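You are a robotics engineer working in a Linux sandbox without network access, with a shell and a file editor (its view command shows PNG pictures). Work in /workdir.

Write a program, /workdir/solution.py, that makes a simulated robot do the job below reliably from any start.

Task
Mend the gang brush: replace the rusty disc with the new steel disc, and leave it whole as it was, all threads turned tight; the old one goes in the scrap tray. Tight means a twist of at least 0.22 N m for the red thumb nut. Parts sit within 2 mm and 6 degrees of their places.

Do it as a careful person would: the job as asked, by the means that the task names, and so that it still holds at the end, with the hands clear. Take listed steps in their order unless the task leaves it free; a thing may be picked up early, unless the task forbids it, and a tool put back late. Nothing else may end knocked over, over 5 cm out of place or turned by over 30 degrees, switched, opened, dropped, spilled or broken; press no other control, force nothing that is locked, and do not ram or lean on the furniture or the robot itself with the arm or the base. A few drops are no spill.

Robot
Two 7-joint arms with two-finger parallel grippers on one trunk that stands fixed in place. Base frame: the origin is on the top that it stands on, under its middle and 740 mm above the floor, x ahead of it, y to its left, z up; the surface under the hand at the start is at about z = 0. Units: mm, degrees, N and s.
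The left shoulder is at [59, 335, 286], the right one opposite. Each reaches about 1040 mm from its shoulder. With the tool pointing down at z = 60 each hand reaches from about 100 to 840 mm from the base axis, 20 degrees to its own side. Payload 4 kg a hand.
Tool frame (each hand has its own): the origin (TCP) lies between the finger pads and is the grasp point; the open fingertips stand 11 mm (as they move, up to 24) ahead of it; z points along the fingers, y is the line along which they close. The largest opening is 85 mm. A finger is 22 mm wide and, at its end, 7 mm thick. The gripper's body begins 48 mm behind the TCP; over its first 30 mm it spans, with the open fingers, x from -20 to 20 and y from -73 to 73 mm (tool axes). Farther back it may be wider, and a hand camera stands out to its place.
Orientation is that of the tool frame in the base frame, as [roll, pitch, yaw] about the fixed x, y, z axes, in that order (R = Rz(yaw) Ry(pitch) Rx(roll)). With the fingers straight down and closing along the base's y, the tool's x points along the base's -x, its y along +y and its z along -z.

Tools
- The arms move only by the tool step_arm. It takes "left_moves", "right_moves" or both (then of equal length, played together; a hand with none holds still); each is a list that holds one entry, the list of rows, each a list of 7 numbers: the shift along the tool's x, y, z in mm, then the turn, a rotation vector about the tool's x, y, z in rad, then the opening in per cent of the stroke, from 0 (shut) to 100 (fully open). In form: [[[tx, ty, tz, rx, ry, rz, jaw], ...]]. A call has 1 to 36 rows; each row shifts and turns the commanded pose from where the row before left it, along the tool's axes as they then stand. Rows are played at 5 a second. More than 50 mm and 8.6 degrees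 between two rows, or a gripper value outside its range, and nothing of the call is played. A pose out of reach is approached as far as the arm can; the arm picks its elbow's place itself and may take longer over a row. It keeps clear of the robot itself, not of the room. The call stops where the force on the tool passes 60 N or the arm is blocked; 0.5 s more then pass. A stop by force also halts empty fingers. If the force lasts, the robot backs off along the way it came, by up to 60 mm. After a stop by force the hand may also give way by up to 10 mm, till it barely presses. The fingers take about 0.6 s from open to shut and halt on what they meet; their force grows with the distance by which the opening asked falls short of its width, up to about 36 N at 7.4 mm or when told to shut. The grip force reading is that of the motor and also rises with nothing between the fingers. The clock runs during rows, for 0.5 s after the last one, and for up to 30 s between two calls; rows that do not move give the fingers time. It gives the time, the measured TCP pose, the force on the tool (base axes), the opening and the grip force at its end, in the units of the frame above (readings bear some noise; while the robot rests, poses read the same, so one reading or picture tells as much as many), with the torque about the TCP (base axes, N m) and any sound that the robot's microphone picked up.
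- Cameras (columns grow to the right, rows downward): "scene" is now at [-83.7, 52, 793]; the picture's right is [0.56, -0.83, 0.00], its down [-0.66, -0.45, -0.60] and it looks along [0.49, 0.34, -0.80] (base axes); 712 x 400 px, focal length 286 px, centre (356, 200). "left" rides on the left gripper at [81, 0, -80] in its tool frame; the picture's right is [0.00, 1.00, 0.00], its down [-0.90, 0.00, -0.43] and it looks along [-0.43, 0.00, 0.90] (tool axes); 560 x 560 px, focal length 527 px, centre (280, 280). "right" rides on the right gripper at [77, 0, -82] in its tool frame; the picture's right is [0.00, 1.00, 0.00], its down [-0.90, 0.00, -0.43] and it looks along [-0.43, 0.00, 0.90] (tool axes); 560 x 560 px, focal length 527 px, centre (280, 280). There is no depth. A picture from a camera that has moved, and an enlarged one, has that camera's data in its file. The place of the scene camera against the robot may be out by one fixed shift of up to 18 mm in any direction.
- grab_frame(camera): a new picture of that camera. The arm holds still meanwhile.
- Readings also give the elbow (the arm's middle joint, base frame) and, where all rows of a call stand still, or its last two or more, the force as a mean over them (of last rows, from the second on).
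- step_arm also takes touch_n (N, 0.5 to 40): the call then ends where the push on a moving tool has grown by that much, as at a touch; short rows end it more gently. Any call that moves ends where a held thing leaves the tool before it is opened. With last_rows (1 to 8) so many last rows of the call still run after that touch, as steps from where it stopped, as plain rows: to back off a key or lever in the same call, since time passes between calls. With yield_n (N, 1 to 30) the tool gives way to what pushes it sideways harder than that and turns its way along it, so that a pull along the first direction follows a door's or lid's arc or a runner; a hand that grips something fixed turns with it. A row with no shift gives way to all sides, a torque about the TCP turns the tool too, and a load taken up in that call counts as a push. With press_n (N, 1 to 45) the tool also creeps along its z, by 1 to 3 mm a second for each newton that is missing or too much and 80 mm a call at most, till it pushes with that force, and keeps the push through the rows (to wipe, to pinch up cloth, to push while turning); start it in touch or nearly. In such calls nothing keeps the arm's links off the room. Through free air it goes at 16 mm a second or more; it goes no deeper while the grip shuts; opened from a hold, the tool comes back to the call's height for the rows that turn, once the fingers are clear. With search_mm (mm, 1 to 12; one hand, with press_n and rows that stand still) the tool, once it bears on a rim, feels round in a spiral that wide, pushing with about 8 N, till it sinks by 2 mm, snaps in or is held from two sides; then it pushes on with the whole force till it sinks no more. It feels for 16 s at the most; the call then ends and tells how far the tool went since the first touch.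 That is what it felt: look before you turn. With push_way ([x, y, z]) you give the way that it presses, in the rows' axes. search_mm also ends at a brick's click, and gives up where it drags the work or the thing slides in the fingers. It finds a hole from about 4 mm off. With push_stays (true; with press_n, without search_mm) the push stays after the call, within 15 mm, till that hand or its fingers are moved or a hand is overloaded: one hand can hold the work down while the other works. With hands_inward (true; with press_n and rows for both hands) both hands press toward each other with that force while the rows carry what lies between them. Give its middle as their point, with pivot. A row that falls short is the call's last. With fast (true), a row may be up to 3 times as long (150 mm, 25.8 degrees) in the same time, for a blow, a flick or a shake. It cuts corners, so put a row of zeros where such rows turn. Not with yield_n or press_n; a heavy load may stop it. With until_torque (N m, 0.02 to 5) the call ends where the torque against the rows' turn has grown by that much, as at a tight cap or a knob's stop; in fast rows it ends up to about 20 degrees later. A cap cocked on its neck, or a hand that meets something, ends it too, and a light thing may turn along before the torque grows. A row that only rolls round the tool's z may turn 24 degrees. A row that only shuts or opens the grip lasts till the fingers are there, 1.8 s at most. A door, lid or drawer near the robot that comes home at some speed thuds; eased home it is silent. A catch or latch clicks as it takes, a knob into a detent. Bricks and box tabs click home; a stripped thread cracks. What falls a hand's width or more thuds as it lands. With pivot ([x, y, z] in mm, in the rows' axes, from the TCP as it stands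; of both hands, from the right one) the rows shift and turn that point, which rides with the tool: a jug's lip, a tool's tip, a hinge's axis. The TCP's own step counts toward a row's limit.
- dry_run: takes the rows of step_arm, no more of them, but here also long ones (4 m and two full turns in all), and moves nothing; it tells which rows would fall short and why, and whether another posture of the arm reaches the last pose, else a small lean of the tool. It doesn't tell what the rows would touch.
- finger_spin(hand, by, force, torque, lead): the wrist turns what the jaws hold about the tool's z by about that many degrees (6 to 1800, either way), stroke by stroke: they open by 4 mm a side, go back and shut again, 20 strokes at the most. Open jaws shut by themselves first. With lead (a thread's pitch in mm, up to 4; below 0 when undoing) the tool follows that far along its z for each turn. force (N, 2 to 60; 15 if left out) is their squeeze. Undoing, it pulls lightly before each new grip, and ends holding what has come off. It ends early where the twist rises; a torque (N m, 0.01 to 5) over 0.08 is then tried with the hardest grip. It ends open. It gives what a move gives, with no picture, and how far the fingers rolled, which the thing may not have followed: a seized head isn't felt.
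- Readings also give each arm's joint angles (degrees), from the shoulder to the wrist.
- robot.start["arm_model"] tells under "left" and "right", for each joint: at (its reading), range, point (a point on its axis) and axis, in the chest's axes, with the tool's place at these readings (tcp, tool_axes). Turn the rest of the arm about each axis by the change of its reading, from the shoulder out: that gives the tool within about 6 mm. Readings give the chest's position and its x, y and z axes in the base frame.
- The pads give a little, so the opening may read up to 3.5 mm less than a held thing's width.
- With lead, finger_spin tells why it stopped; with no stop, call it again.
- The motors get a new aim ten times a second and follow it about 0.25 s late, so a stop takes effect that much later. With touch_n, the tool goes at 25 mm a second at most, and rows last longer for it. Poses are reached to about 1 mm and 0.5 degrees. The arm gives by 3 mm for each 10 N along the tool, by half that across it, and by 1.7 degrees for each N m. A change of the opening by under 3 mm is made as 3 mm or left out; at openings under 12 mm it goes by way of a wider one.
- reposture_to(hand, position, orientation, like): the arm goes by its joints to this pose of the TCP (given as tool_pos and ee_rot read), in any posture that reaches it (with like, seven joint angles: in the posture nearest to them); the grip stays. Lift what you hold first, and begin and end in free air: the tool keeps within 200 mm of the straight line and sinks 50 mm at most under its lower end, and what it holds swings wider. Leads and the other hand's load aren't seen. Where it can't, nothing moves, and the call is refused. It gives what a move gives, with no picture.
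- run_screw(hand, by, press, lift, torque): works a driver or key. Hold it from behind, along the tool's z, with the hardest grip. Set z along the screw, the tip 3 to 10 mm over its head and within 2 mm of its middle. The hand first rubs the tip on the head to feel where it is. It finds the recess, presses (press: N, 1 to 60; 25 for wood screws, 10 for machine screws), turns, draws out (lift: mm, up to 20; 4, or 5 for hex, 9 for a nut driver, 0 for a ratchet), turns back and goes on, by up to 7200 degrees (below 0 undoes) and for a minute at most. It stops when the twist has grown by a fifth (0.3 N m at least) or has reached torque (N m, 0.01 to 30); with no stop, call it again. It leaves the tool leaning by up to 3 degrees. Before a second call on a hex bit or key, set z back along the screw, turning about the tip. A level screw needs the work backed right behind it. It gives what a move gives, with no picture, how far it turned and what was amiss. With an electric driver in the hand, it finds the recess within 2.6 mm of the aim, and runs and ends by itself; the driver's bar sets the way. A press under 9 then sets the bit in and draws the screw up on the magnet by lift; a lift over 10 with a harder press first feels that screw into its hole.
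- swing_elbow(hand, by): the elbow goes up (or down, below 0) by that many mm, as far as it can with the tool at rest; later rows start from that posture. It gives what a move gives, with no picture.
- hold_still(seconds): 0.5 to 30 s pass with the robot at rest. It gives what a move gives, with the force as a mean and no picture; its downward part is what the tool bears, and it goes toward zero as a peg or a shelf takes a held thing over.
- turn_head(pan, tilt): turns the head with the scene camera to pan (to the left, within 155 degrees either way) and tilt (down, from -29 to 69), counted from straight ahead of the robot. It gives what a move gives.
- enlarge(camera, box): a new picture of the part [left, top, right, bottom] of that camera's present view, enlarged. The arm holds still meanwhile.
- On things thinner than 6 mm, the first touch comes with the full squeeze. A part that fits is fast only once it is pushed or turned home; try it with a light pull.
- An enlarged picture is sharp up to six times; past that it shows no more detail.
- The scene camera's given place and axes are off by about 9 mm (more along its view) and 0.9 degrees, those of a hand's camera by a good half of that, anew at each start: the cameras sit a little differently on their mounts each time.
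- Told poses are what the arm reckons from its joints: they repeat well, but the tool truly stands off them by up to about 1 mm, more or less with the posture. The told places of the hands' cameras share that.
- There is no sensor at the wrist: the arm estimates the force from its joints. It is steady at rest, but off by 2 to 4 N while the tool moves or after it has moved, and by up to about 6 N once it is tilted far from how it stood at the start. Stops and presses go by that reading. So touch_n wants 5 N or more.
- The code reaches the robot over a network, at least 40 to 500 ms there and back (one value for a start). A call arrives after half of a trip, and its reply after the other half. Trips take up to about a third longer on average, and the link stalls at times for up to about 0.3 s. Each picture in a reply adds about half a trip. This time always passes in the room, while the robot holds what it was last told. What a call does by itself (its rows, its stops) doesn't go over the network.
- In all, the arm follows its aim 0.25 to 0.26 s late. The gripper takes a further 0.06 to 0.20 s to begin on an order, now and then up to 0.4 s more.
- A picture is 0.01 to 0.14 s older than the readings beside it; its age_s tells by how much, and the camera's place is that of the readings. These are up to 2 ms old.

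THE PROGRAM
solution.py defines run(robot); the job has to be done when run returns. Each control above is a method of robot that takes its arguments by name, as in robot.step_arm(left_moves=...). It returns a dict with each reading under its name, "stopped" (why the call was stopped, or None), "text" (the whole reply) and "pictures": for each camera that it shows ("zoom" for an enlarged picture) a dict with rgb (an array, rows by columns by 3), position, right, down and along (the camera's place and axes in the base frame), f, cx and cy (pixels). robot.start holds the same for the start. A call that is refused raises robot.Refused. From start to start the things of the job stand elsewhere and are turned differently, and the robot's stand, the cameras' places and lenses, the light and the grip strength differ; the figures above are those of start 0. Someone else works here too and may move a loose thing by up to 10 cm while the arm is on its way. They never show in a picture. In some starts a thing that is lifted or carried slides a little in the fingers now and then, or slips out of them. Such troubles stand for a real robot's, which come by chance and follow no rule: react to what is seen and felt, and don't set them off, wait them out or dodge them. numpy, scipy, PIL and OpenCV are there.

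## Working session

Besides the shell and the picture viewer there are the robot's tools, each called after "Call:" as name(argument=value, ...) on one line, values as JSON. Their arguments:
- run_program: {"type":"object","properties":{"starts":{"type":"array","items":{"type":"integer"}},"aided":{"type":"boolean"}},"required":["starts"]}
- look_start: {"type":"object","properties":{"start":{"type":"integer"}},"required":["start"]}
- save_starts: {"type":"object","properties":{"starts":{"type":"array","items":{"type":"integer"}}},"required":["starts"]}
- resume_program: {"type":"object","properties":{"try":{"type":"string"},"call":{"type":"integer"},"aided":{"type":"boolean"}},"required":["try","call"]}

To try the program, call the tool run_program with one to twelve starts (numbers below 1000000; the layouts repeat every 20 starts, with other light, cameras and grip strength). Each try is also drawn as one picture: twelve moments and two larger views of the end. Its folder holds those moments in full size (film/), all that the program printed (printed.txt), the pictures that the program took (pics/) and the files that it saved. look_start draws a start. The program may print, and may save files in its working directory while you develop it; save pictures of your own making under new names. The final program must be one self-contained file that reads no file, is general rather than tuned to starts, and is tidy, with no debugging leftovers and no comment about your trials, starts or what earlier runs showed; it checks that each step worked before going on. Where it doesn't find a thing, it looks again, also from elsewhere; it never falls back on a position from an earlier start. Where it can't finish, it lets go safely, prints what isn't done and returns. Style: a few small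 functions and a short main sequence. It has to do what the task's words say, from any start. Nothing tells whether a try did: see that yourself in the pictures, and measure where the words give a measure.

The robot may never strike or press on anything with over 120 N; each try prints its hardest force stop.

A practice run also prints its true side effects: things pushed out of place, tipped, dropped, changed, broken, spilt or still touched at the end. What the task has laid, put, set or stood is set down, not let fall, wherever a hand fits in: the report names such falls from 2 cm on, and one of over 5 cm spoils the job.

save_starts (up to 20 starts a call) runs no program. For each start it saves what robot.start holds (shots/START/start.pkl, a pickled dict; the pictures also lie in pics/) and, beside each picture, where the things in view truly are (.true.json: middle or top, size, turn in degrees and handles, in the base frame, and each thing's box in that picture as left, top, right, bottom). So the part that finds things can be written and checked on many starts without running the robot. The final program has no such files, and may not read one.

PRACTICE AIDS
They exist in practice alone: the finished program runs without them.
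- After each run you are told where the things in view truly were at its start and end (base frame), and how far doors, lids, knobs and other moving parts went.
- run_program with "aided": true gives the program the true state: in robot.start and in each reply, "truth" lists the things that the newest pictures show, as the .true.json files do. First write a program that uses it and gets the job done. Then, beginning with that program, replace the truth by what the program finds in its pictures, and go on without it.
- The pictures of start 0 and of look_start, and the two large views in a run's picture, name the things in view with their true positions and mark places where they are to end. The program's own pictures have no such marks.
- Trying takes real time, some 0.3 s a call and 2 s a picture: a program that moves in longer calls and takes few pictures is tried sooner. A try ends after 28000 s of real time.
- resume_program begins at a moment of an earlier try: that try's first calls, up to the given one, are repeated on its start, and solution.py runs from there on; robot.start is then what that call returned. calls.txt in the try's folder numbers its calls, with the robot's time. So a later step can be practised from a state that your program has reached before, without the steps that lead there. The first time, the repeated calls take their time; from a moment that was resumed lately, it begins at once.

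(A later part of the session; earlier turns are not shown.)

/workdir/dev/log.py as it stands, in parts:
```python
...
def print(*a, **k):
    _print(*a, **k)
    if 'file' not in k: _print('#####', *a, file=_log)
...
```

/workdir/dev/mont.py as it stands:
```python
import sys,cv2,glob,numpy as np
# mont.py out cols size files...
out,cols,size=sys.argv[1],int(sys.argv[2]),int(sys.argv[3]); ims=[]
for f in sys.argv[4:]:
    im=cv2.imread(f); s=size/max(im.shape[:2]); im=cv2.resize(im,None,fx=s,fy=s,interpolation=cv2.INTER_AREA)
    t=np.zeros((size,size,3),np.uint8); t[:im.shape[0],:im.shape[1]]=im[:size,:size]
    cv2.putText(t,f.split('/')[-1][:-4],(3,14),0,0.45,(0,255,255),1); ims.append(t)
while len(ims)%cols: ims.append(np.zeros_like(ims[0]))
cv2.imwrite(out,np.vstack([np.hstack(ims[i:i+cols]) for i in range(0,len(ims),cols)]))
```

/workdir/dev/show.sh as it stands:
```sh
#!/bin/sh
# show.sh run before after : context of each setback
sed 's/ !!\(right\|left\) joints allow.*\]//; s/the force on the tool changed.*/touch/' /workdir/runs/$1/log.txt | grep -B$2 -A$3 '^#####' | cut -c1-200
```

View /workdir/runs/019_start0/film.png

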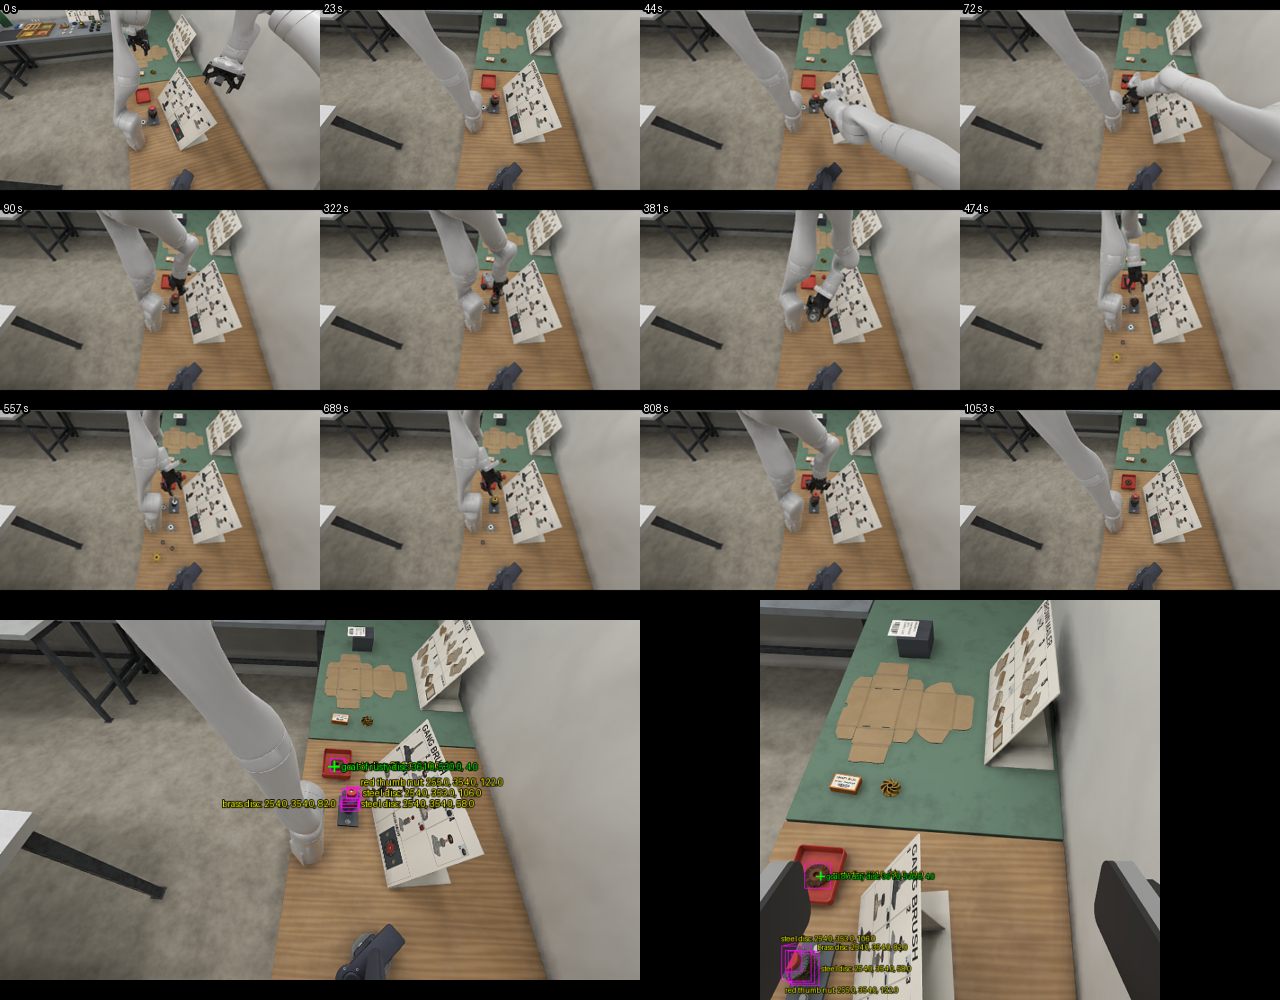

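```bash
cd /workdir && for s in 0 5 12; do echo == $s; sh dev/show.sh 019_start$s 12 16; done
```

```text
== 0
145 pic left unstack>identify>look_at
      find 55 grey [254.4 353.6  64. ] 4 -> None -0.00
      find 55 brass [254.4 353.6  64. ] 4 -> None -0.00
      find 55 rusty [254.4 353.6  64. ] 4 -> [0.3 1.3] 0.66
146 517.3 (548) repo l take>travel [254.5 359.  179.5] F [-1.4  1.2 -2.2] o 36.3 q [-48  19   2 130 153 -67 -21]
147 518.6 (549) step l take>grip [254.5 359.  179.5] F [-1.5  1.3 -2.2] o 67.1 q [-48  19   2 130 153 -67 -21]
148 519.7 (550) step l take [255.  361.2 179.6] F [-1.8  0.6 -2.7] o 67.1 q [-48  19   2 129 153 -67 -21]
149 pic left take
      find 55 rusty [254.7 354.9  64. ] 4 -> [-0.6 -0.6] 0.70
150 521.6 (552) step l take [253.6 360.7 121.6] F [-2.2 -0.3  0. ] o 67.1 q [-49  28   2 133 149 -56 -14]
151 pic left take
      find 55 rusty [254.1 354.2  64. ] 4 -> None 0.43
##### rusty disc: it is not where it was
152 523.6 (555) step l regroup>rise [254.1 360.8 180.4] F [-2.3  0.8 -2. ] o 67.1 q [-47  18   3 130 153 -68 -21]
153 524.7 (556) step l find_again>grip [254.2 360.6 180.1] F [-2.2  0.7 -1.8] o 67.1 q [-47  19   3 129 153 -68 -21]
154 525.9 (556) repo l find_again>look_at>travel [255.  359.3 180.1] F [-2.6  1.3 -0.8] o 67.1 q [-47  19   3 130 153 -67 -21]
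155 pic left find_again>look_at
      find 55 rusty [254.4 353.6  64. ] 3 -> [-0.3  1.6] 0.64
156 527.8 (559) repo l take>travel [254.9 359.3 180. ] F [-2.5  1.3 -0.7] o 67.1 q [-47  19   3 130 153 -67 -21]
157 528.8 (560) step l take>grip [254.9 359.3 180. ] F [-2.6  1.3 -0.7] o 67.1 q [-47  19   3 130 153 -67 -21]
158 529.9 (560) step l take [254.1 361.3 180. ] F [-2.   1.5 -2.5] o 67.1 q [-48  19   3 129 153 -68 -21]
159 pic left take
      find 55 rusty [254.1 355.2  64. ] 4 -> [ 0.  -0.6] 0.69
160 531.8 (563) step l take [253.9 360.  120.9] F [-1.   3.2 -1.4] o 67.1 q [-49  29   1 133 150 -56 -14]
161 pic left take
      find 55 rusty [254.1 354.6  64. ] 4 -> [ 0.5 -0.5] 0.46
162 533.6 (565) step l take [254.7 360.  121.5] F [-1.5  2.5 -0.5] o 67.1 q [-49  28   1 133 150 -56 -14]
163 536.5 (566) step l take [254.6 360.1  76.7] F [-2.1 -0.1 -0.1] o 67.1 q [-50  37   0 134 146 -48  -8]
164 538.5 (568) step l take>grip [254.6 360.4  76.9] F [-2.2  0.4  0.5] o 54.3 q [-50  36   0 134 146 -48  -8]
--
336 1012.8 (1048) repo l fasten>run_down>spin>travel [254.8 352.1 179.3] F [-0.6  1.1 -2.3] o 46.0 q [-11  -4  -4 138   0  47  47]
337 1013.9 (1049) step l fasten>run_down>spin>grip [254.8 352.1 179.4] F [-0.7  1.2 -2.3] o 46.0 q [-11  -4  -4 138   0  47  47]
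338 1015.0 (1049) step l fasten>run_down>spin [254.7 353.5 179.6] F [-1.3  2.  -2. ] o 46.0 q [-11  -4  -4 138   0  47  48]
339 1017.5 (1051) step l fasten>run_down>spin [254.5 353.3 141.3] F [ 0.3  2.5 -2.5] o 46.0 q [-11   2  -4 142   0  36  47]
340 1029.9 (1067) fing l fasten>run_down>spin [254.3 353.7 141.3] F [-2.4  2.7 -1. ] o 49.9 q [-12   2  -4 142   0  36  60] rolled 1.0 2 STOP the twist at the wrist rose to the torque asked for
341 1031.0 (1068) step l fasten>run_down>spin>rise [254.3 353.7 180.6] F [ 1.4  2.3 -2.6] o 46.0 q [-12  -5  -4 138   0  47  60]
342 1034.7 (1071) repo l fasten>run_down>sits_low>travel>rest>travel [209.9 766.7 342.3] F [ 0.1  0.3 -0.6] o 46.0 q [-71   5   0  99  -1  53  31]
343 1038.7 (1073) repo l fasten>run_down>sits_low>travel>rest>travel [-385.5  776.6  554.8] F [ 1.6  3.3 -0.6] o 46.0 q [-133   15    4   60   -2   60    1]
344 1042.0 (1075) repo r fasten>run_down>sits_low>travel [413.8 211.6 452.7] F [ 3.7 -1.5  0.8] o 85.1 q [ 64  15  -4  84  37  38 -46]
345 1045.4 (1077) repo r fasten>run_down>sits_low>travel [199.4 261.8 179.5] F [2.9 0.9 2.4] o 85.1 q [ 86  30   2 108  73  15 -92]
346 pic right fasten>run_down>sits_low
      find 34 red [253.5 353.7 132. ] 10 -> [ 0.2 -0.2] 0.73
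##### The brush is mended.
347 1049.4 (1082) repo r withdraw>rest>travel [411.6 213.5 455. ] F [ 1.2 -1.2 -1.4] o 85.1 q [ 66  15  -1  84  37  38 -46]
348 1052.7 (1085) repo r withdraw>rest>travel [406.3  84.2 709.7] F [ 3.2 -0.9 -1.1] o 85.1 q [46  0 -4 59  0 60  0]
== 5
201 578.2 (677) step r thread_on>lower>grip [119.4 205.3  91.8] F [2.3 5.2 0.5] o 36.0 q [ 60  41  -6 110 107 -34 -49]
202 579.4 (678) step r thread_on>lower>rise [119.4 204.6 180.4] F [ 2.7  4.6 -0.8] o 36.0 q [ 63  30   0 107 120 -42 -67]
203 pic right thread_on
      find 24 grey [113.6 212.1  76. ] 4 -> [-0.7  0.7] 0.86
204 581.0 (680) repo r take>travel [-67.9 149.7 179.9] F [ 1.5  2.8 -0.8] o 36.0 q [ 81  33   0 102 130 -56 -58]
205 582.2 (681) step r take>grip [-67.1 150.1 179.8] F [ 1.   2.4 -0.7] o 66.8 q [ 81  33   0 102 130 -57 -58]
206 583.0 (681) step r take [-66.2 149.7 179.9] F [ 0.4  2.8 -0.5] o 66.8 q [ 81  33   0 102 130 -57 -58]
207 pic right take
      find 55 brass [-72.6 151.3  12. ] 130 -> [ 0.4 -0.9] 0.84
208 585.2 (685) step r take [-65.9 148.9  69.9] F [1.  3.  0.6] o 66.8 q [ 78  46  -4 106 122 -45 -42]
209 pic right take ('brass di', -51, 172, 6, 0)
      find 55 brass [-72.1 150.4  12. ] 15 -> None 0.26
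##### brass disc: it is not where it was
210 586.7 (688) step r regroup>rise [-65.4 149.1 180.2] F [ 0.   4.2 -1. ] o 66.8 q [ 80  33   0 102 130 -56 -58]
211 587.4 (689) step r find_again>grip [-65.2 149.5 179.8] F [ 0.6  3.9 -1.1] o 66.8 q [ 80  33  -1 102 130 -56 -58]
212 589.8 (692) repo r find_again>look_at>travel [115.7 207.3 179.4] F [2.2 3.5 0. ] o 66.8 q [ 64  31   0 107 119 -42 -67]
213 pic right find_again>look_at ('brass di', -10, 213, 6, 0)
      find 55 brass [113.2 212.1  88. ] 3 -> None -0.00
214 592.3 (695) repo r find_again>search>look_at>travel [ 29.7 113.7 179.7] F [ 1.2  3.6 -0.1] o 66.8 q [ 67  28  -1 111 130 -55 -52]
215 pic right find_again>search>look_at
      find 55 brass [-70. 150.  12.] 170 -> [58.2 62.4] 0.73
216 594.9 (698) repo r find_again>search>look_at>travel [ -6.9 209.2 179.4] F [ 1.8  2.4 -0.6] o 66.8 q [ 76  33  -1 102 124 -48 -66]
217 pic right find_again>search>look_at
      find 55 brass [-11.8 212.4  12. ] 10 -> [0.  0.4] 0.84
218 596.3 (701) repo r take>travel [ -7.8 209.6 179.9] F [1.8 3.8 0.3] o 66.8 q [ 77  30  -2 108 117 -39 -68]
219 597.1 (701) step r take>grip [ -7.7 209.5 179.8] F [1.9 3.8 0.1] o 66.8 q [ 77  30  -2 108 117 -39 -68]
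220 597.9 (703) step r take [ -7.1 208.9 179.8] F [1.3 4.1 0.4] o 66.8 q [ 77  30  -2 108 117 -39 -68]
221 pic right take
      find 55 brass [-11.8 212.9  12. ] 130 -> [0.4 0.4] 0.83
--
353 1062.1 (1221) fing r fasten>run_down>spin [113.  211.7 141.5] F [1.2 1.3 0.3] o 50.0 q [ 87  40   6  80  -5  60 -68] rolled 21.0 2 STOP the twist at the wrist rose to the torque asked for
354 1063.4 (1222) step r fasten>run_down>spin>rise [112.5 211.7 180.4] F [ 0.8  0.9 -0.8] o 45.8 q [ 88  38   6  76  -4  66 -69]
355 1065.5 (1225) repo r fasten>run_down>spin>travel [112.2 211.1 179.6] F [0.  0.6 0.4] o 45.8 q [ 84  38  -1  77   1  66 -45]
356 1066.3 (1226) step r fasten>run_down>spin>grip [112.  211.2 179.8] F [0.1 0.8 0.6] o 45.8 q [ 84  38  -1  77   1  66 -45]
357 1067.0 (1226) step r fasten>run_down>spin [113.4 211.6 179.7] F [-0.5  0.6  1.1] o 45.8 q [ 84  38  -1  76   1  66 -45]
358 1069.2 (1228) step r fasten>run_down>spin [113.7 212.3 141.1] F [-0.2  1.4  2. ] o 45.8 q [ 84  40  -1  80   1  60 -45]
359 1081.0 (1245) fing r fasten>run_down>spin [113.9 212.3 141.1] F [0.8 0.5 0.9] o 49.7 q [ 84  40  -1  79   1  60 -45] rolled 1.0 2 STOP the twist at the wrist rose to the torque asked for
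360 1082.2 (1246) step r fasten>run_down>spin>rise [113.6 211.9 179.9] F [0.5 0.9 0.3] o 46.5 q [ 84  38  -1  76   1  66 -45]
361 1085.2 (1250) repo r fasten>run_down>sits_low>travel [269.4 203.5 187.4] F [4.1 3.2 0.2] o 46.5 q [ 76  27   0 106  38  22 -46]
362 1088.1 (1252) repo r fasten>run_down>sits_low>travel [130.5 108.3 180.1] F [4.5 3.8 0.9] o 46.5 q [ 63  15  -4 135  74 -20 -46]
363 pic right fasten>run_down>sits_low
      find 34 red [112.7 212.5 132. ] 10 -> [0.2 0.2] 0.78
##### The brush is mended.
364 1091.1 (1254) repo r withdraw>rest>travel [436.  164.7 460.8] F [5.1 3.4 1. ] o 46.5 q [ 54   8  -4  97  38  20 -23]
365 1093.9 (1256) repo r withdraw>rest>travel [406.3  84.7 709.6] F [6.5 3.9 2.4] o 46.5 q [44  0 -6 60  0 60  0]
== 12
260 621.5 (711) step l thread_on>lower>grip [399.9 485.4 116.1] F [-1.5 -1.6  3.1] o 35.6 q [   7   36    4  113   42   57 -146]
261 622.7 (712) step l thread_on>lower>rise [400.  484.9 179.4] F [ 1.5 -1.6  1.2] o 35.6 q [   7   29    3  110   39   65 -138]
262 pic left thread_on
      find 24 grey [396.1 494.  100. ] 4 -> [0.  0.3] 0.91
263 624.5 (714) repo l take>travel [311.8 403.9 179.9] F [ 0.1 -2.4  0.6] o 35.6 q [  16   24    1  118   28   70 -153]
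264 625.6 (715) step l take>grip [312.1 404.7 179.5] F [ 0.  -2.5  0.8] o 66.8 q [  16   25    1  118   28   70 -153]
265 626.4 (716) step l take [312.7 405.6 179.8] F [ 0.  -3.1  1.4] o 66.8 q [  16   25    1  118   28   70 -152]
266 pic left take
      find 55 grey [309.6 411.3  12. ] 130 -> [ 0.  -0.4] 0.94
267 628.5 (719) step l take [312.6 405.4  69.2] F [-1.  -1.7  1.8] o 66.8 q [  18   40    4  122   32   52 -162]
268 pic left take ('steel di', 319, 350, 6, 0)
      find 55 grey [309.6 410.8  12. ] 15 -> None -0.00
##### grey disc: it is not where it was
269 630.3 (722) step l regroup>rise [312.4 405.2 180.2] F [ 0.8 -1.3  1.5] o 66.8 q [  18   24    4  118   28   69 -152]
270 631.1 (723) step l find_again>grip [312.6 405.1 179.9] F [ 0.7 -1.3  1.4] o 66.8 q [  18   24    4  118   28   69 -152]
271 632.7 (725) repo l find_again>look_at>travel [398.1 487.  179.7] F [ 0.1 -0.3  1.3] o 66.8 q [   6   29    2  111   39   65 -138]
272 pic left find_again>look_at ('steel di', 323, 323, 6, 0)
      find 55 grey [396.1 494.  112. ] 3 -> None -0.00
273 635.0 (728) repo l find_again>search>look_at>travel [362.1 316.6 179.2] F [ 0.2 -3.6  3.5] o 66.8 q [  26   32    1  104   22   79 -155]
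274 pic left find_again>search>look_at
      find 55 grey [310. 410.  12.] 170 -> [ 14.3 -88.3] 0.79
275 637.8 (732) repo l find_again>search>look_at>travel [326.9 314.3 180.2] F [-0.5 -2.1  3.2] o 66.8 q [  28   29    1  110   21   77 -158]
276 pic left find_again>search>look_at
      find 55 grey [324.3 321.7  12. ] 10 -> [-0.4  0.4] 0.96
277 639.5 (734) repo l take>travel [323.1 314.4 179.7] F [2.2 0.  3. ] o 66.8 q [  40   22    1  123   33   66 -151]
278 640.4 (735) step l take>grip [323.1 314.6 179.8] F [2.2 0.  2.9] o 66.8 q [  40   22    1  123   33   66 -151]
279 641.3 (735) step l take [324.1 315.8 179.9] F [ 2.2 -0.7  2.3] o 66.8 q [  40   22    1  123   33   66 -151]
280 pic left take
      find 55 grey [323.9 322.1  12. ] 130 -> [-0.4  0. ] 0.96
--
340 896.1 (997) repo l fasten>run_down>spin>travel [402.7 502.9 216.2] F [ 1.1 -3.3  2.1] o 46.0 q [-51  16 -33 110  15  53  57]
341 898.5 (999) repo l fasten>run_down>spin>travel [404.9 497.3 219.4] F [-0.9 -2.6  2.1] o 46.0 q [-26  12   0 111   0  51  26]
342 899.6 (999) repo l fasten>run_down>spin>travel [396.8 494.2 180. ] F [ 0.6 -1.9  2.7] o 46.0 q [-26  18   0 111   0  51  27]
343 900.4 (1000) step l fasten>run_down>spin>grip [396.8 493.7 179.9] F [ 0.2 -2.   2.9] o 46.0 q [-26  18   0 111   0  51  27]
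344 901.3 (1000) step l fasten>run_down>spin [396.6 494.8 179.7] F [ 0.7 -2.9  2.2] o 46.0 q [-26  18   0 111   0  51  27]
345 903.6 (1002) step l fasten>run_down>spin [396.7 494.7 141.3] F [-0.3 -1.8  2.5] o 46.0 q [-26  22   0 114   0  44  27]
346 916.0 (1017) fing l fasten>run_down>spin [396.4 494.8 141.6] F [ 1.5 -1.4  1.9] o 50.7 q [-29  22  -3 114   2  44  40] rolled 8.0 2 STOP the twist at the wrist rose to the torque asked for
347 917.3 (1018) step l fasten>run_down>spin>rise [396.8 495.1 179.9] F [-0.2 -2.2  3.5] o 46.0 q [-29  18  -4 111   1  51  40]
348 921.7 (1021) repo l fasten>run_down>sits_low>travel [470.9 770.7 241.8] F [ 0.8 -1.6  2. ] o 46.0 q [-52  22  -2 114  68  -6   4]
349 926.0 (1023) repo l fasten>run_down>sits_low>travel [313.2 564.6 179.7] F [ 0.3 -2.1  3.4] o 46.0 q [-72  26   3 117 138 -64 -37]
350 pic left fasten>run_down>sits_low
      find 34 red [394.3 497.3 132. ] 10 -> [ 0.  -0.2] 0.72
##### The brush is mended.
351 930.7 (1029) repo l withdraw>rest>travel [-117.8 1046.8  485.8] F [ 0.7 -0.9  3. ] o 46.0 q [-106   20   -1   88   72   -2  -21]
352 934.8 (1033) repo l withdraw>rest>travel [-385.4  777.4  555.1] F [ 1.6 -1.7  1.7] o 46.0 q [-136   15   -2   60    1   60    0]
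```

```bash
cd /workdir && sh dev/show.sh 019_start6 14 50 | head -80
```

```text
301 791.6 (867) repo r take>travel [142.5 153.7 189.3] F [-0.9  0.1 -2.2] o 35.6 q [72 43 -4 68 -7 86 85]
302 795.3 (869) repo r take>travel [ 75.9 146.3 139.4] F [-2.  -1.4 -1.3] o 35.6 q [ 65  41  -5  90 -32  65 142]
303 797.0 (870) repo r take>travel [-25.2 191.4 180.1] F [-1.1 -0.3 -1.2] o 35.6 q [ 76  46  -4  76 -35  77 124]
304 798.2 (871) step r take>grip [-25.1 191.3 180. ] F [-1.  -0.1 -1.1] o 67.5 q [ 76  46  -4  76 -35  77 124]
305 799.1 (871) step r take [-23.6 191.6 180.1] F [-1.2 -0.4 -1.4] o 67.5 q [ 76  46  -4  76 -35  77 124]
306 pic right take
      find 55 grey [-30.  190.4  12. ] 130 -> [-0.4  0. ] 0.92
307 801.4 (875) step r take [-24.3 191.4  69.5] F [-1.1 -0.4 -1. ] o 67.5 q [ 76  55  -5  80 -37  67 132]
308 pic right take
      find 55 grey [-30.4 190.4  12. ] 15 -> [ 0.3 -0.6] 0.96
309 802.6 (876) step r take [-23.6 190.6  69.6] F [-1.5 -0.3 -1.1] o 67.5 q [ 76  55  -5  80 -37  66 132]
310 805.2 (878) step r take [-23.5 190.1  24.7] F [-2.5  0.4 -1.2] o 67.5 q [ 75  60  -6  80 -37  62 135]
311 806.9 (879) step r take>grip [-23.5 190.   24.9] F [-2.4  0.3 -1. ] o 54.0 q [ 75  60  -6  80 -37  62 135]
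312 808.6 (881) step r take>lift>rise [-24.4 190.1  92. ] F [-1.1  0.  -1.6] o 0.0 q [ 76  53  -5  80 -36  68 131] STOP stopped in row 5 (right hand): the held thing left the tool
##### grey disc: the fingers do not hold it
313 810.0 (882) step r regroup>grip [-24.1 190.3  92.2] F [-1.2 -0.2 -1.7] o 67.2 q [ 76  53  -5  80 -36  68 131]
314 811.4 (883) step r regroup>rise [-24.7 189.9 180. ] F [-2.4 -1.3 -2.5] o 67.2 q [ 76  45  -5  77 -35  76 124]
315 812.2 (884) step r find_again>grip [-24.7 190.1 179.6] F [-2.5 -1.3 -2.6] o 67.2 q [ 76  45  -5  77 -35  76 124]
316 reposture_to REFUSED it found no way there; nothing moved [124.  191.5 270.9] [ 52.2  32.7  -4.8  91.9 -53.2  70.9 119.5]
317 814.8 (886) repo r find_again>look_at>travel [124.  190.9 271.4] F [-2.2  0.  -1.7] o 67.2 q [ 52  33  -6  92 -53  71 119]
318 817.2 (888) repo r find_again>look_at>travel [156.4 308.7 499.5] F [-1.3  0.2 -0.8] o 67.2 q [ 65  13  -3  84 -49  39 114]
319 819.8 (890) repo r find_again>look_at>travel [188.9 278.6 179.8] F [-0.2 -0.3 -1. ] o 67.2 q [ 58  48  -2  70 -42  68 109]
320 pic right find_again>look_at ('steel di', -33, 190, 6, 0)
      find 55 grey [184.3 282.  112. ] 3 -> None -0.00
321 821.8 (892) repo r find_again>search>look_at>travel [ 75.2 190.1 180.2] F [-1.5 -0.1 -2.8] o 67.2 q [ 66  45  -4  77 -35  78 125]
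322 pic right find_again>search>look_at
      find 55 grey [-30. 190.  12.] 170 -> [-1.3  0.9] 0.96
323 824.6 (895) repo r find_again>search>look_at>travel [-26.8 191.  180.7] F [-1.2 -1.6 -2.4] o 67.2 q [ 76  42  -4  84 -40  69 121]
324 pic right find_again>search>look_at
      find 55 grey [-31.3 190.9  12. ] 10 -> [0.9 0.4] 0.89
325 825.7 (897) repo r take>travel [-24.4 191.2 180.7] F [-1.3 -1.2 -2.2] o 67.5 q [ 75  42  -4  84 -40  69 121]
326 826.6 (897) step r take>grip [-24.6 191.2 180.5] F [-1.3 -1.2 -2.2] o 67.5 q [ 75  42  -4  84 -40  69 121]
327 827.4 (898) step r take [-23.9 190.5 180.5] F [-1.5 -1.  -1.8] o 67.2 q [ 75  42  -4  84 -40  69 121]
328 pic right take
      find 55 grey [-30.4 191.3  12. ] 130 -> [-0.4 -0.4] 0.91
329 829.4 (900) step r take [-25.  190.3  69. ] F [-1.8 -1.2 -1.3] o 67.2 q [ 74  52  -5  88 -42  58 131]
330 pic right take
      find 55 grey [-30.9 190.9  12. ] 15 -> [-0.3 -0.3] 0.95
331 830.6 (902) step r take [-25.  190.5  69.5] F [-1.8 -1.4 -1.3] o 67.2 q [ 74  52  -5  88 -42  58 131]
332 833.2 (904) step r take [-24.8 190.2  25.2] F [-0.8 -0.7 -1.3] o 67.2 q [ 74  57  -7  88 -43  54 134]
333 834.9 (905) step r take>grip [-24.6 190.2  25.1] F [-0.7 -0.9 -1.3] o 54.9 q [ 74  57  -7  88 -43  54 134]
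334 837.8 (908) step r take>lift>rise [-24.7 190.5 180.7] F [-1.4  0.  -3.3] o 54.9 q [ 75  42  -5  84 -39  69 121]
335 840.4 (912) repo r thread_on>travel [189.1 220.9 223.8] F [-2.7  0.2 -3.2] o 54.9 q [ 57  35  -7  82 -29  61 121]
336 843.2 (914) repo r thread_on>travel [168.3 202.8 231.2] F [-2.6  0.1 -3.1] o 54.9 q [ 55  52  -3  60 -40  96 107]
337 845.3 (916) repo r thread_on>travel [189.4 281.2 180.2] F [-1.9 -0.7 -2.5] o 54.9 q [ 61  59   0  47 -38  90 115]
338 846.2 (916) step r thread_on [191.5 281.8 171.8] F [-2.4  0.  -2.2] o 54.9 q [ 60  59   0  47 -37  89 116]
339 847.5 (918) step r thread_on>rise [191.9 281.5 157.2] F [-2.6 -0.1 -1.8] o 54.9 q [ 60  60   0  48 -37  88 117]
340 pic right thread_on
      find 55 grey [185.8 282.6 144.5] 12 -> [-0.6  0. ] 0.91
341 848.7 (920) step r thread_on [191.8 281.6 157.7] F [-2.6 -0.1 -1.7] o 54.9 q [ 60  60   0  48 -37  88 117]
342 pic right thread_on
      find 55 grey [185.7 282.7 145. ] 12 -> [-0.4  0. ] 0.91
343 852.3 (925) step r thread_on>lower [192.  281.7 125.4] F [-2.7 -1.1 -0.1] o 54.9 q [ 60  62  -1  50 -37  85 119] STOP stopped in row 13 (right hand): touch
344 853.5 (927) step r thread_on>lower>grip [191.9 281.7 125.3] F [-2.9 -0.6 -0.9] o 67.5 q [ 60  62  -1  50 -37  85 119]
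345 854.6 (927) step r thread_on>lower>rise [191.6 281.9 179.7] F [-1.8 -0.8 -2.2] o 67.5 q [ 60  59  -1  46 -36  90 114]
346 pic right thread_on
      find 55 grey [185.5 282.9 112. ] 4 -> [-0.3  0. ] 0.96
347 857.0 (930) repo r fasten>take>travel [ 56.2 152.8 180.2] F [-0.1  0.  -2.4] o 67.5 q [ 70  47  -4  73 -28  87 136]
348 858.3 (931) step r fasten>take>grip [ 56.3 152.9 180.2] F [-0.1  0.  -2.3] o 45.6 q [ 69  47  -4  73 -28  87 136]
349 859.1 (931) step r fasten>take [ 57.9 152.9 180.3] F [-0.7 -0.2 -2. ] o 45.6 q [ 69  47  -4  72 -28  87 136]
350 pic right fasten>take
      find 34 red [ 49.6 150.   20. ] 130 -> [2.2 1.7] 0.91
351 860.8 (934) step r fasten>take [ 59.9 154.1  75.9] F [-0.7 -0.5 -1. ] o 45.6 q [ 69  56  -4  76 -28  77 142]
352 pic right fasten>take
      find 34 red [ 51.8 151.7  20. ] 15 -> [-0.3 -0.5] 0.89
--
388 1085.7 (1152) fing r fasten>run_down>spin [184.2 283.3 141. ] F [-1.4 -0.1 -1.8] o 50.1 q [ 77  52  -4  57   4  72 -39] rolled 410.0 5 STOP the twist at the wrist rose to the torque asked for
389 1087.0 (1153) step r fasten>run_down>spin>rise [184.  283.2 180.7] F [-0.7 -1.1 -2. ] o 45.9 q [ 77  50  -4  53   4  78 -39]
390 1088.2 (1154) repo r fasten>run_down>spin>travel [183.  283.8 180.6] F [-0.9 -0.7 -1.3] o 45.9 q [ 78  50  -1  53   1  77 -39]
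391 1089.0 (1154) step r fasten>run_down>spin>grip [183.  283.7 180.3] F [-0.8 -0.8 -1.2] o 45.9 q [ 78  50  -1  53   1  77 -39]
392 1089.8 (1155) step r fasten>run_down>spin [184.  283.1 180. ] F [-1.1 -0.2 -1.3] o 45.9 q [ 78  49  -1  53   1  77 -39]
393 1092.0 (1156) step r fasten>run_down>spin [183.9 283.1 141.4] F [-0.9 -0.6 -0.8] o 45.9 q [ 78  51  -1  57   1  72 -39]
394 1103.8 (1173) fing r fasten>run_down>spin [184.7 283.1 141.8] F [-1.  -0.1 -2. ] o 50.1 q [ 78  51  -1  57   1  72 -39] rolled 1.0 2 STOP the twist at the wrist rose to the torque asked for
395 1105.1 (1174) step r fasten>run_down>spin>rise [184.9 283.2 180.3] F [-1.7 -1.4 -1.7] o 45.9 q [ 78  49  -1  53   1  77 -39]
396 1107.8 (1177) repo r fasten>run_down>sits_low>travel [350.6 324.7 460.6] F [-3.7 -0.1  0.1] o 45.9 q [ 55  36  -4  41 -21  72 -56]
397 1111.2 (1179) repo r fasten>run_down>sits_low>travel [318.2 361.5 427.9] F [-2.8  0.6 -0.6] o 45.9 q [ 61  26  -3  77 -36  26  -5]
398 1114.7 (1182) repo r fasten>run_down>sits_low>travel [368.8 210.5 351.5] F [-0.9  1.2  0.3] o 45.9 q [ 68  15   0 114 -54 -20  49]
399 1116.5 (1183) repo r fasten>run_down>sits_low>travel [145.5 182.2 180.2] F [-1.2 -0.1 -1. ] o 45.9 q [ 86  21  -1 125 -64 -12  51]
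400 pic right fasten>run_down>sits_low
      find 34 red [184.1 282.8 132. ] 10 -> [0. 0.] 0.77
```

```bash
cd /workdir && cat > dev/scores.py <<'EOF'
import sys, re, glob, collections
d = collections.defaultdict(list)
for pat in sys.argv[1:]:
  for f in sorted(glob.glob(f'runs/{pat}/log.txt')):
    who = ''
    for l in open(f):
        m = re.match(r'(\d+) pic (\w+) (\S*)', l)
        if m: n, who = m.group(1), m.group(3)
        m = re.match(r'\s+find (\d+) (\w+) \[(.*?)\] (\d+) -> (.*) (-?[\d.]+)$', l)
        if m:
            s = float(m.group(6))
            if s > 0.05: d[(m.group(1), m.group(2), who.split('>')[-1] if 'look_at' not in who else who.split('>')[-2], m.group(4), m.group(5) == 'None')].append((s, f.split('/')[1], n))
for k in sorted(d):
    v = sorted(d[k]); print(k, len(v), 'min', v[0], 'med', v[len(v)//2][0], 'max', v[-1][0])
EOF
python dev/scores.py '019*'; grep -h finger_spin runs/0*/calls.txt | sed 's/^[^f]*//' | cut -c1-110 | sort | uniq -c | sort -rn | head -20; ls runs/019_start0/pics | head -50 | tr '\n' ' '
```

```text
('12', 'None', 'measure_spindle', '4', False) 6 min (0.96, '019_start6', '191') med 0.97 max 0.98
('24', 'grey', 'identify', '4', False) 12 min (0.77, '019_start12', '121') med 0.9 max 0.94
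('24', 'grey', 'set_down', '25', False) 12 min (0.85, '019_start1', '103') med 0.89 max 0.9
('24', 'grey', 'take', '130', False) 12 min (0.85, '019_start1', '243') med 0.89 max 0.91
('24', 'grey', 'take', '15', False) 12 min (0.88, '019_start0', '258') med 0.91 max 0.93
('24', 'grey', 'take', '4', False) 24 min (0.71, '019_start1', '133') med 0.87 max 0.94
('24', 'grey', 'thread_on', '12', False) 34 min (0.73, '019_start2', '211') med 0.78 max 0.85
('24', 'grey', 'thread_on', '4', False) 12 min (0.86, '019_start2', '219') med 0.91 max 0.93
('34', 'red', 'search', '10', False) 6 min (0.87, '019_start1', '13') med 0.9 max 0.92
('34', 'red', 'search', '170', False) 6 min (0.58, '019_start12', '12') med 0.64 max 0.78
('34', 'red', 'set_down', '25', False) 6 min (0.87, '019_start1', '63') med 0.9 max 0.9
('34', 'red', 'sits_low', '10', False) 6 min (0.72, '019_start12', '350') med 0.77 max 0.79
('34', 'red', 'survey', '10', False) 6 min (0.72, '019_start12', '17') med 0.77 max 0.79
('34', 'red', 'take', '130', False) 6 min (0.9, '019_start12', '300') med 0.92 max 0.93
('34', 'red', 'take', '15', False) 6 min (0.89, '019_start6', '352') med 0.9 max 0.92
('34', 'red', 'thread_on', '12', False) 12 min (0.77, '019_start0', '309') med 0.81 max 0.83
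('34', 'red', 'thread_on', '4', False) 6 min (0.86, '019_start0', '313') med 0.87 max 0.89
('55', 'brass', 'identify', '4', False) 6 min (0.8, '019_start1', '105') med 0.9 max 0.92
('55', 'brass', 'search', '10', False) 1 min (0.84, '019_start5', '217') med 0.84 max 0.84
('55', 'brass', 'search', '170', False) 1 min (0.73, '019_start5', '215') med 0.73 max 0.73
('55', 'brass', 'set_down', '25', False) 6 min (0.78, '019_start1', '123') med 0.89 max 0.97
('55', 'brass', 'take', '130', False) 7 min (0.77, '019_start1', '212') med 0.86 max 0.97
('55', 'brass', 'take', '15', False) 6 min (0.77, '019_start1', '214') med 0.94 max 0.97
('55', 'brass', 'take', '15', True) 1 min (0.26, '019_start5', '209') med 0.26 max 0.26
('55', 'brass', 'take', '4', False) 12 min (0.92, '019_start12', '104') med 0.94 max 0.96
('55', 'brass', 'thread_on', '12', False) 19 min (0.94, '019_start0', '243') med 0.95 max 0.96
('55', 'brass', 'thread_on', '4', False) 6 min (0.93, '019_start12', '242') med 0.94 max 0.95
('55', 'grey', 'identify', '4', False) 6 min (0.91, '019_start0', '63') med 0.96 max 0.97
('55', 'grey', 'search', '10', False) 8 min (0.89, '019_start5', '24') med 0.95 max 0.97
('55', 'grey', 'search', '170', False) 8 min (0.78, '019_start1', '23') med 0.8 max 0.96
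('55', 'grey', 'search', '170', True) 1 min (0.41, '019_start0', '24') med 0.41 max 0.41
('55', 'grey', 'set_down', '25', False) 6 min (0.9, '019_start6', '92') med 0.95 max 0.97
('55', 'grey', 'take', '130', False) 14 min (0.9, '019_start1', '272') med 0.94 max 0.97
('55', 'grey', 'take', '15', False) 13 min (0.94, '019_start5', '167') med 0.96 max 0.97
('55', 'grey', 'take', '4', False) 12 min (0.96, '019_start12', '70') med 0.97 max 0.97
('55', 'grey', 'thread_on', '12', False) 34 min (0.91, '019_start6', '214') med 0.95 max 0.96
('55', 'grey', 'thread_on', '4', False) 12 min (0.84, '019_start12', '196') med 0.96 max 0.97
('55', 'rusty', 'find_again', '3', False) 1 min (0.64, '019_start0', '155') med 0.64 max 0.64
('55', 'rusty', 'identify', '4', False) 6 min (0.66, '019_start0', '145') med 0.71 max 0.74
('55', 'rusty', 'set_down', '25', False) 6 min (0.78, '019_start1', '163') med 0.81 max 0.82
('55', 'rusty', 'take', '4', False) 13 min (0.46, '019_start0', '161') med 0.66 max 0.74
('55', 'rusty', 'take', '4', True) 1 min (0.43, '019_start0', '151') med 0.43 max 0.43
    101 finger_spin
000_left.json 000_left.png 000_right.json 000_right.png 000_scene.json 000_scene.png 011_scene.json 011_scene.png 015_right.json 015_right.png 018_right.json 018_right.png 019_right.json 019_right.png 021_right.json 021_right.png 027_right.json 027_right.png 029_right.json 029_right.png 032_right.json 032_right.png 034_right.json 034_right.png 040_right.json 040_right.png 077_left.json 077_left.png 081_left.json 081_left.png 090_left.json 090_left.png 092_left.json 092_left.png 103_left.json 103_left.png 105_left.json 105_left.png 109_left.json 109_left.png 111_left.json 111_left.png 124_left.json 124_left.png 127_left.json 127_left.png 131_left.json 131_left.png 133_left.json 133_left.png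 
```

```bash
cd /workdir && grep -h -A1 "rusty.*4 ->" runs/019_start*/log.txt | grep find | cut -c1-100 | head -30; ls runs/019_start0/pics | grep png | sed -n 20,32p | tr '\n' ' '; grep finger_spin runs/019_start5/calls.txt | head -3; ls runs/019_start0
```

```text
      find 55 rusty [254.4 353.6  64. ] 4 -> [0.3 1.3] 0.66
      find 55 rusty [254.7 354.9  64. ] 4 -> [-0.6 -0.6] 0.70
      find 55 rusty [254.1 354.2  64. ] 4 -> None 0.43
      find 55 rusty [254.1 355.2  64. ] 4 -> [ 0.  -0.6] 0.69
      find 55 rusty [254.1 354.6  64. ] 4 -> [ 0.5 -0.5] 0.46
      find 55 rusty [183.8 282.3  64. ] 4 -> [-0.7  0. ] 0.72
      find 55 rusty [183.1 282.3  64. ] 4 -> [0.  0.4] 0.72
      find 55 rusty [183.1 282.7  64. ] 4 -> [ 0.5 -0.5] 0.58
      find 55 rusty [396.1 494.   64. ] 4 -> [-0.7 -0.3] 0.68
      find 55 rusty [395.4 493.7  64. ] 4 -> [0.7 0. ] 0.64
      find 55 rusty [396.1 493.7  64. ] 4 -> [-0.3  0.3] 0.47
      find 55 rusty [325.4 424.1  64. ] 4 -> [ 0.3 -0.3] 0.68
      find 55 rusty [325.7 423.8  64. ] 4 -> [ 0.  -0.7] 0.73
      find 55 rusty [325.7 423.1  64. ] 4 -> [0. 0.] 0.49
      find 55 rusty [113.2 212.1  64. ] 4 -> [-0.7  0.7] 0.74
      find 55 rusty [112.5 212.8  64. ] 4 -> [-0.3 -0.3] 0.74
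      find 55 rusty [112.2 212.5  64. ] 4 -> [ 1.3 -0.3] 0.66
      find 55 rusty [184.3 282.   64. ] 4 -> [0.  1.1] 0.71
      find 55 rusty [184.3 283.1  64. ] 4 -> [1.1 0. ] 0.70
      find 55 rusty [185.4 283.1  64. ] 4 -> [ 0.  -0.3] 0.59
109_left.png 111_left.png 124_left.png 127_left.png 131_left.png 133_left.png 145_left.png 149_left.png 153_left.png 155_left.png 167_left.png 170_left.png 174_left.png 32 138.2 s finger_spin
39 225.2 s finger_spin
46 311.4 s finger_spin
calls.txt
film
film.png
log.txt
pics
printed.txt
solution.py
```

```bash
cd /workdir && ls runs/019_start0/pics | grep png | tr '\n' ' '; python dev/mont.py /tmp/m.png 3 560 runs/019_start0/pics/170_left.png runs/019_start0/pics/174_left.png runs/019_start0/pics/177_left.png 2>&1 | tail -1
```

```text
000_left.png 000_right.png 000_scene.png 011_scene.png 015_right.png 018_right.png 019_right.png 021_right.png 027_right.png 029_right.png 032_right.png 034_right.png 040_right.png 077_left.png 081_left.png 090_left.png 092_left.png 103_left.png 105_left.png 109_left.png 111_left.png 124_left.png 127_left.png 131_left.png 133_left.png 145_left.png 149_left.png 153_left.png 155_left.png 167_left.png 170_left.png 174_left.png 176_left.png 180_left.png 185_left.png 187_left.png 193_left.png 199_left.png 204_left.png 209_left.png 211_left.png 219_left.png 224_left.png 229_left.png 231_left.png 241_left.png 243_left.png 245_left.png 247_left.png 249_left.png 251_left.png 256_left.png 261_left.png 264_left.png 273_left.png 275_left.png 277_left.png 282_left.png 287_left.png 289_left.png 298_left.png 300_left.png 305_left.png 309_left.png 311_left.png 319_left.png 323_left.png 328_left.png 330_left.png 338_left.png 340_left.png 342_left.png 346_left.png 383_right.png AttributeError: 'NoneType' object has no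 attribute 'shape'
```

```bash
cd /workdir && python dev/mont.py /tmp/m.png 3 560 runs/019_start0/pics/167_left.png runs/019_start0/pics/170_left.png runs/019_start0/pics/174_left.png runs/019_start0/pics/155_left.png runs/019_start0/pics/176_left.png runs/019_start0/pics/180_left.png 2>&1 | tail -1
```

```text
(no output)
```

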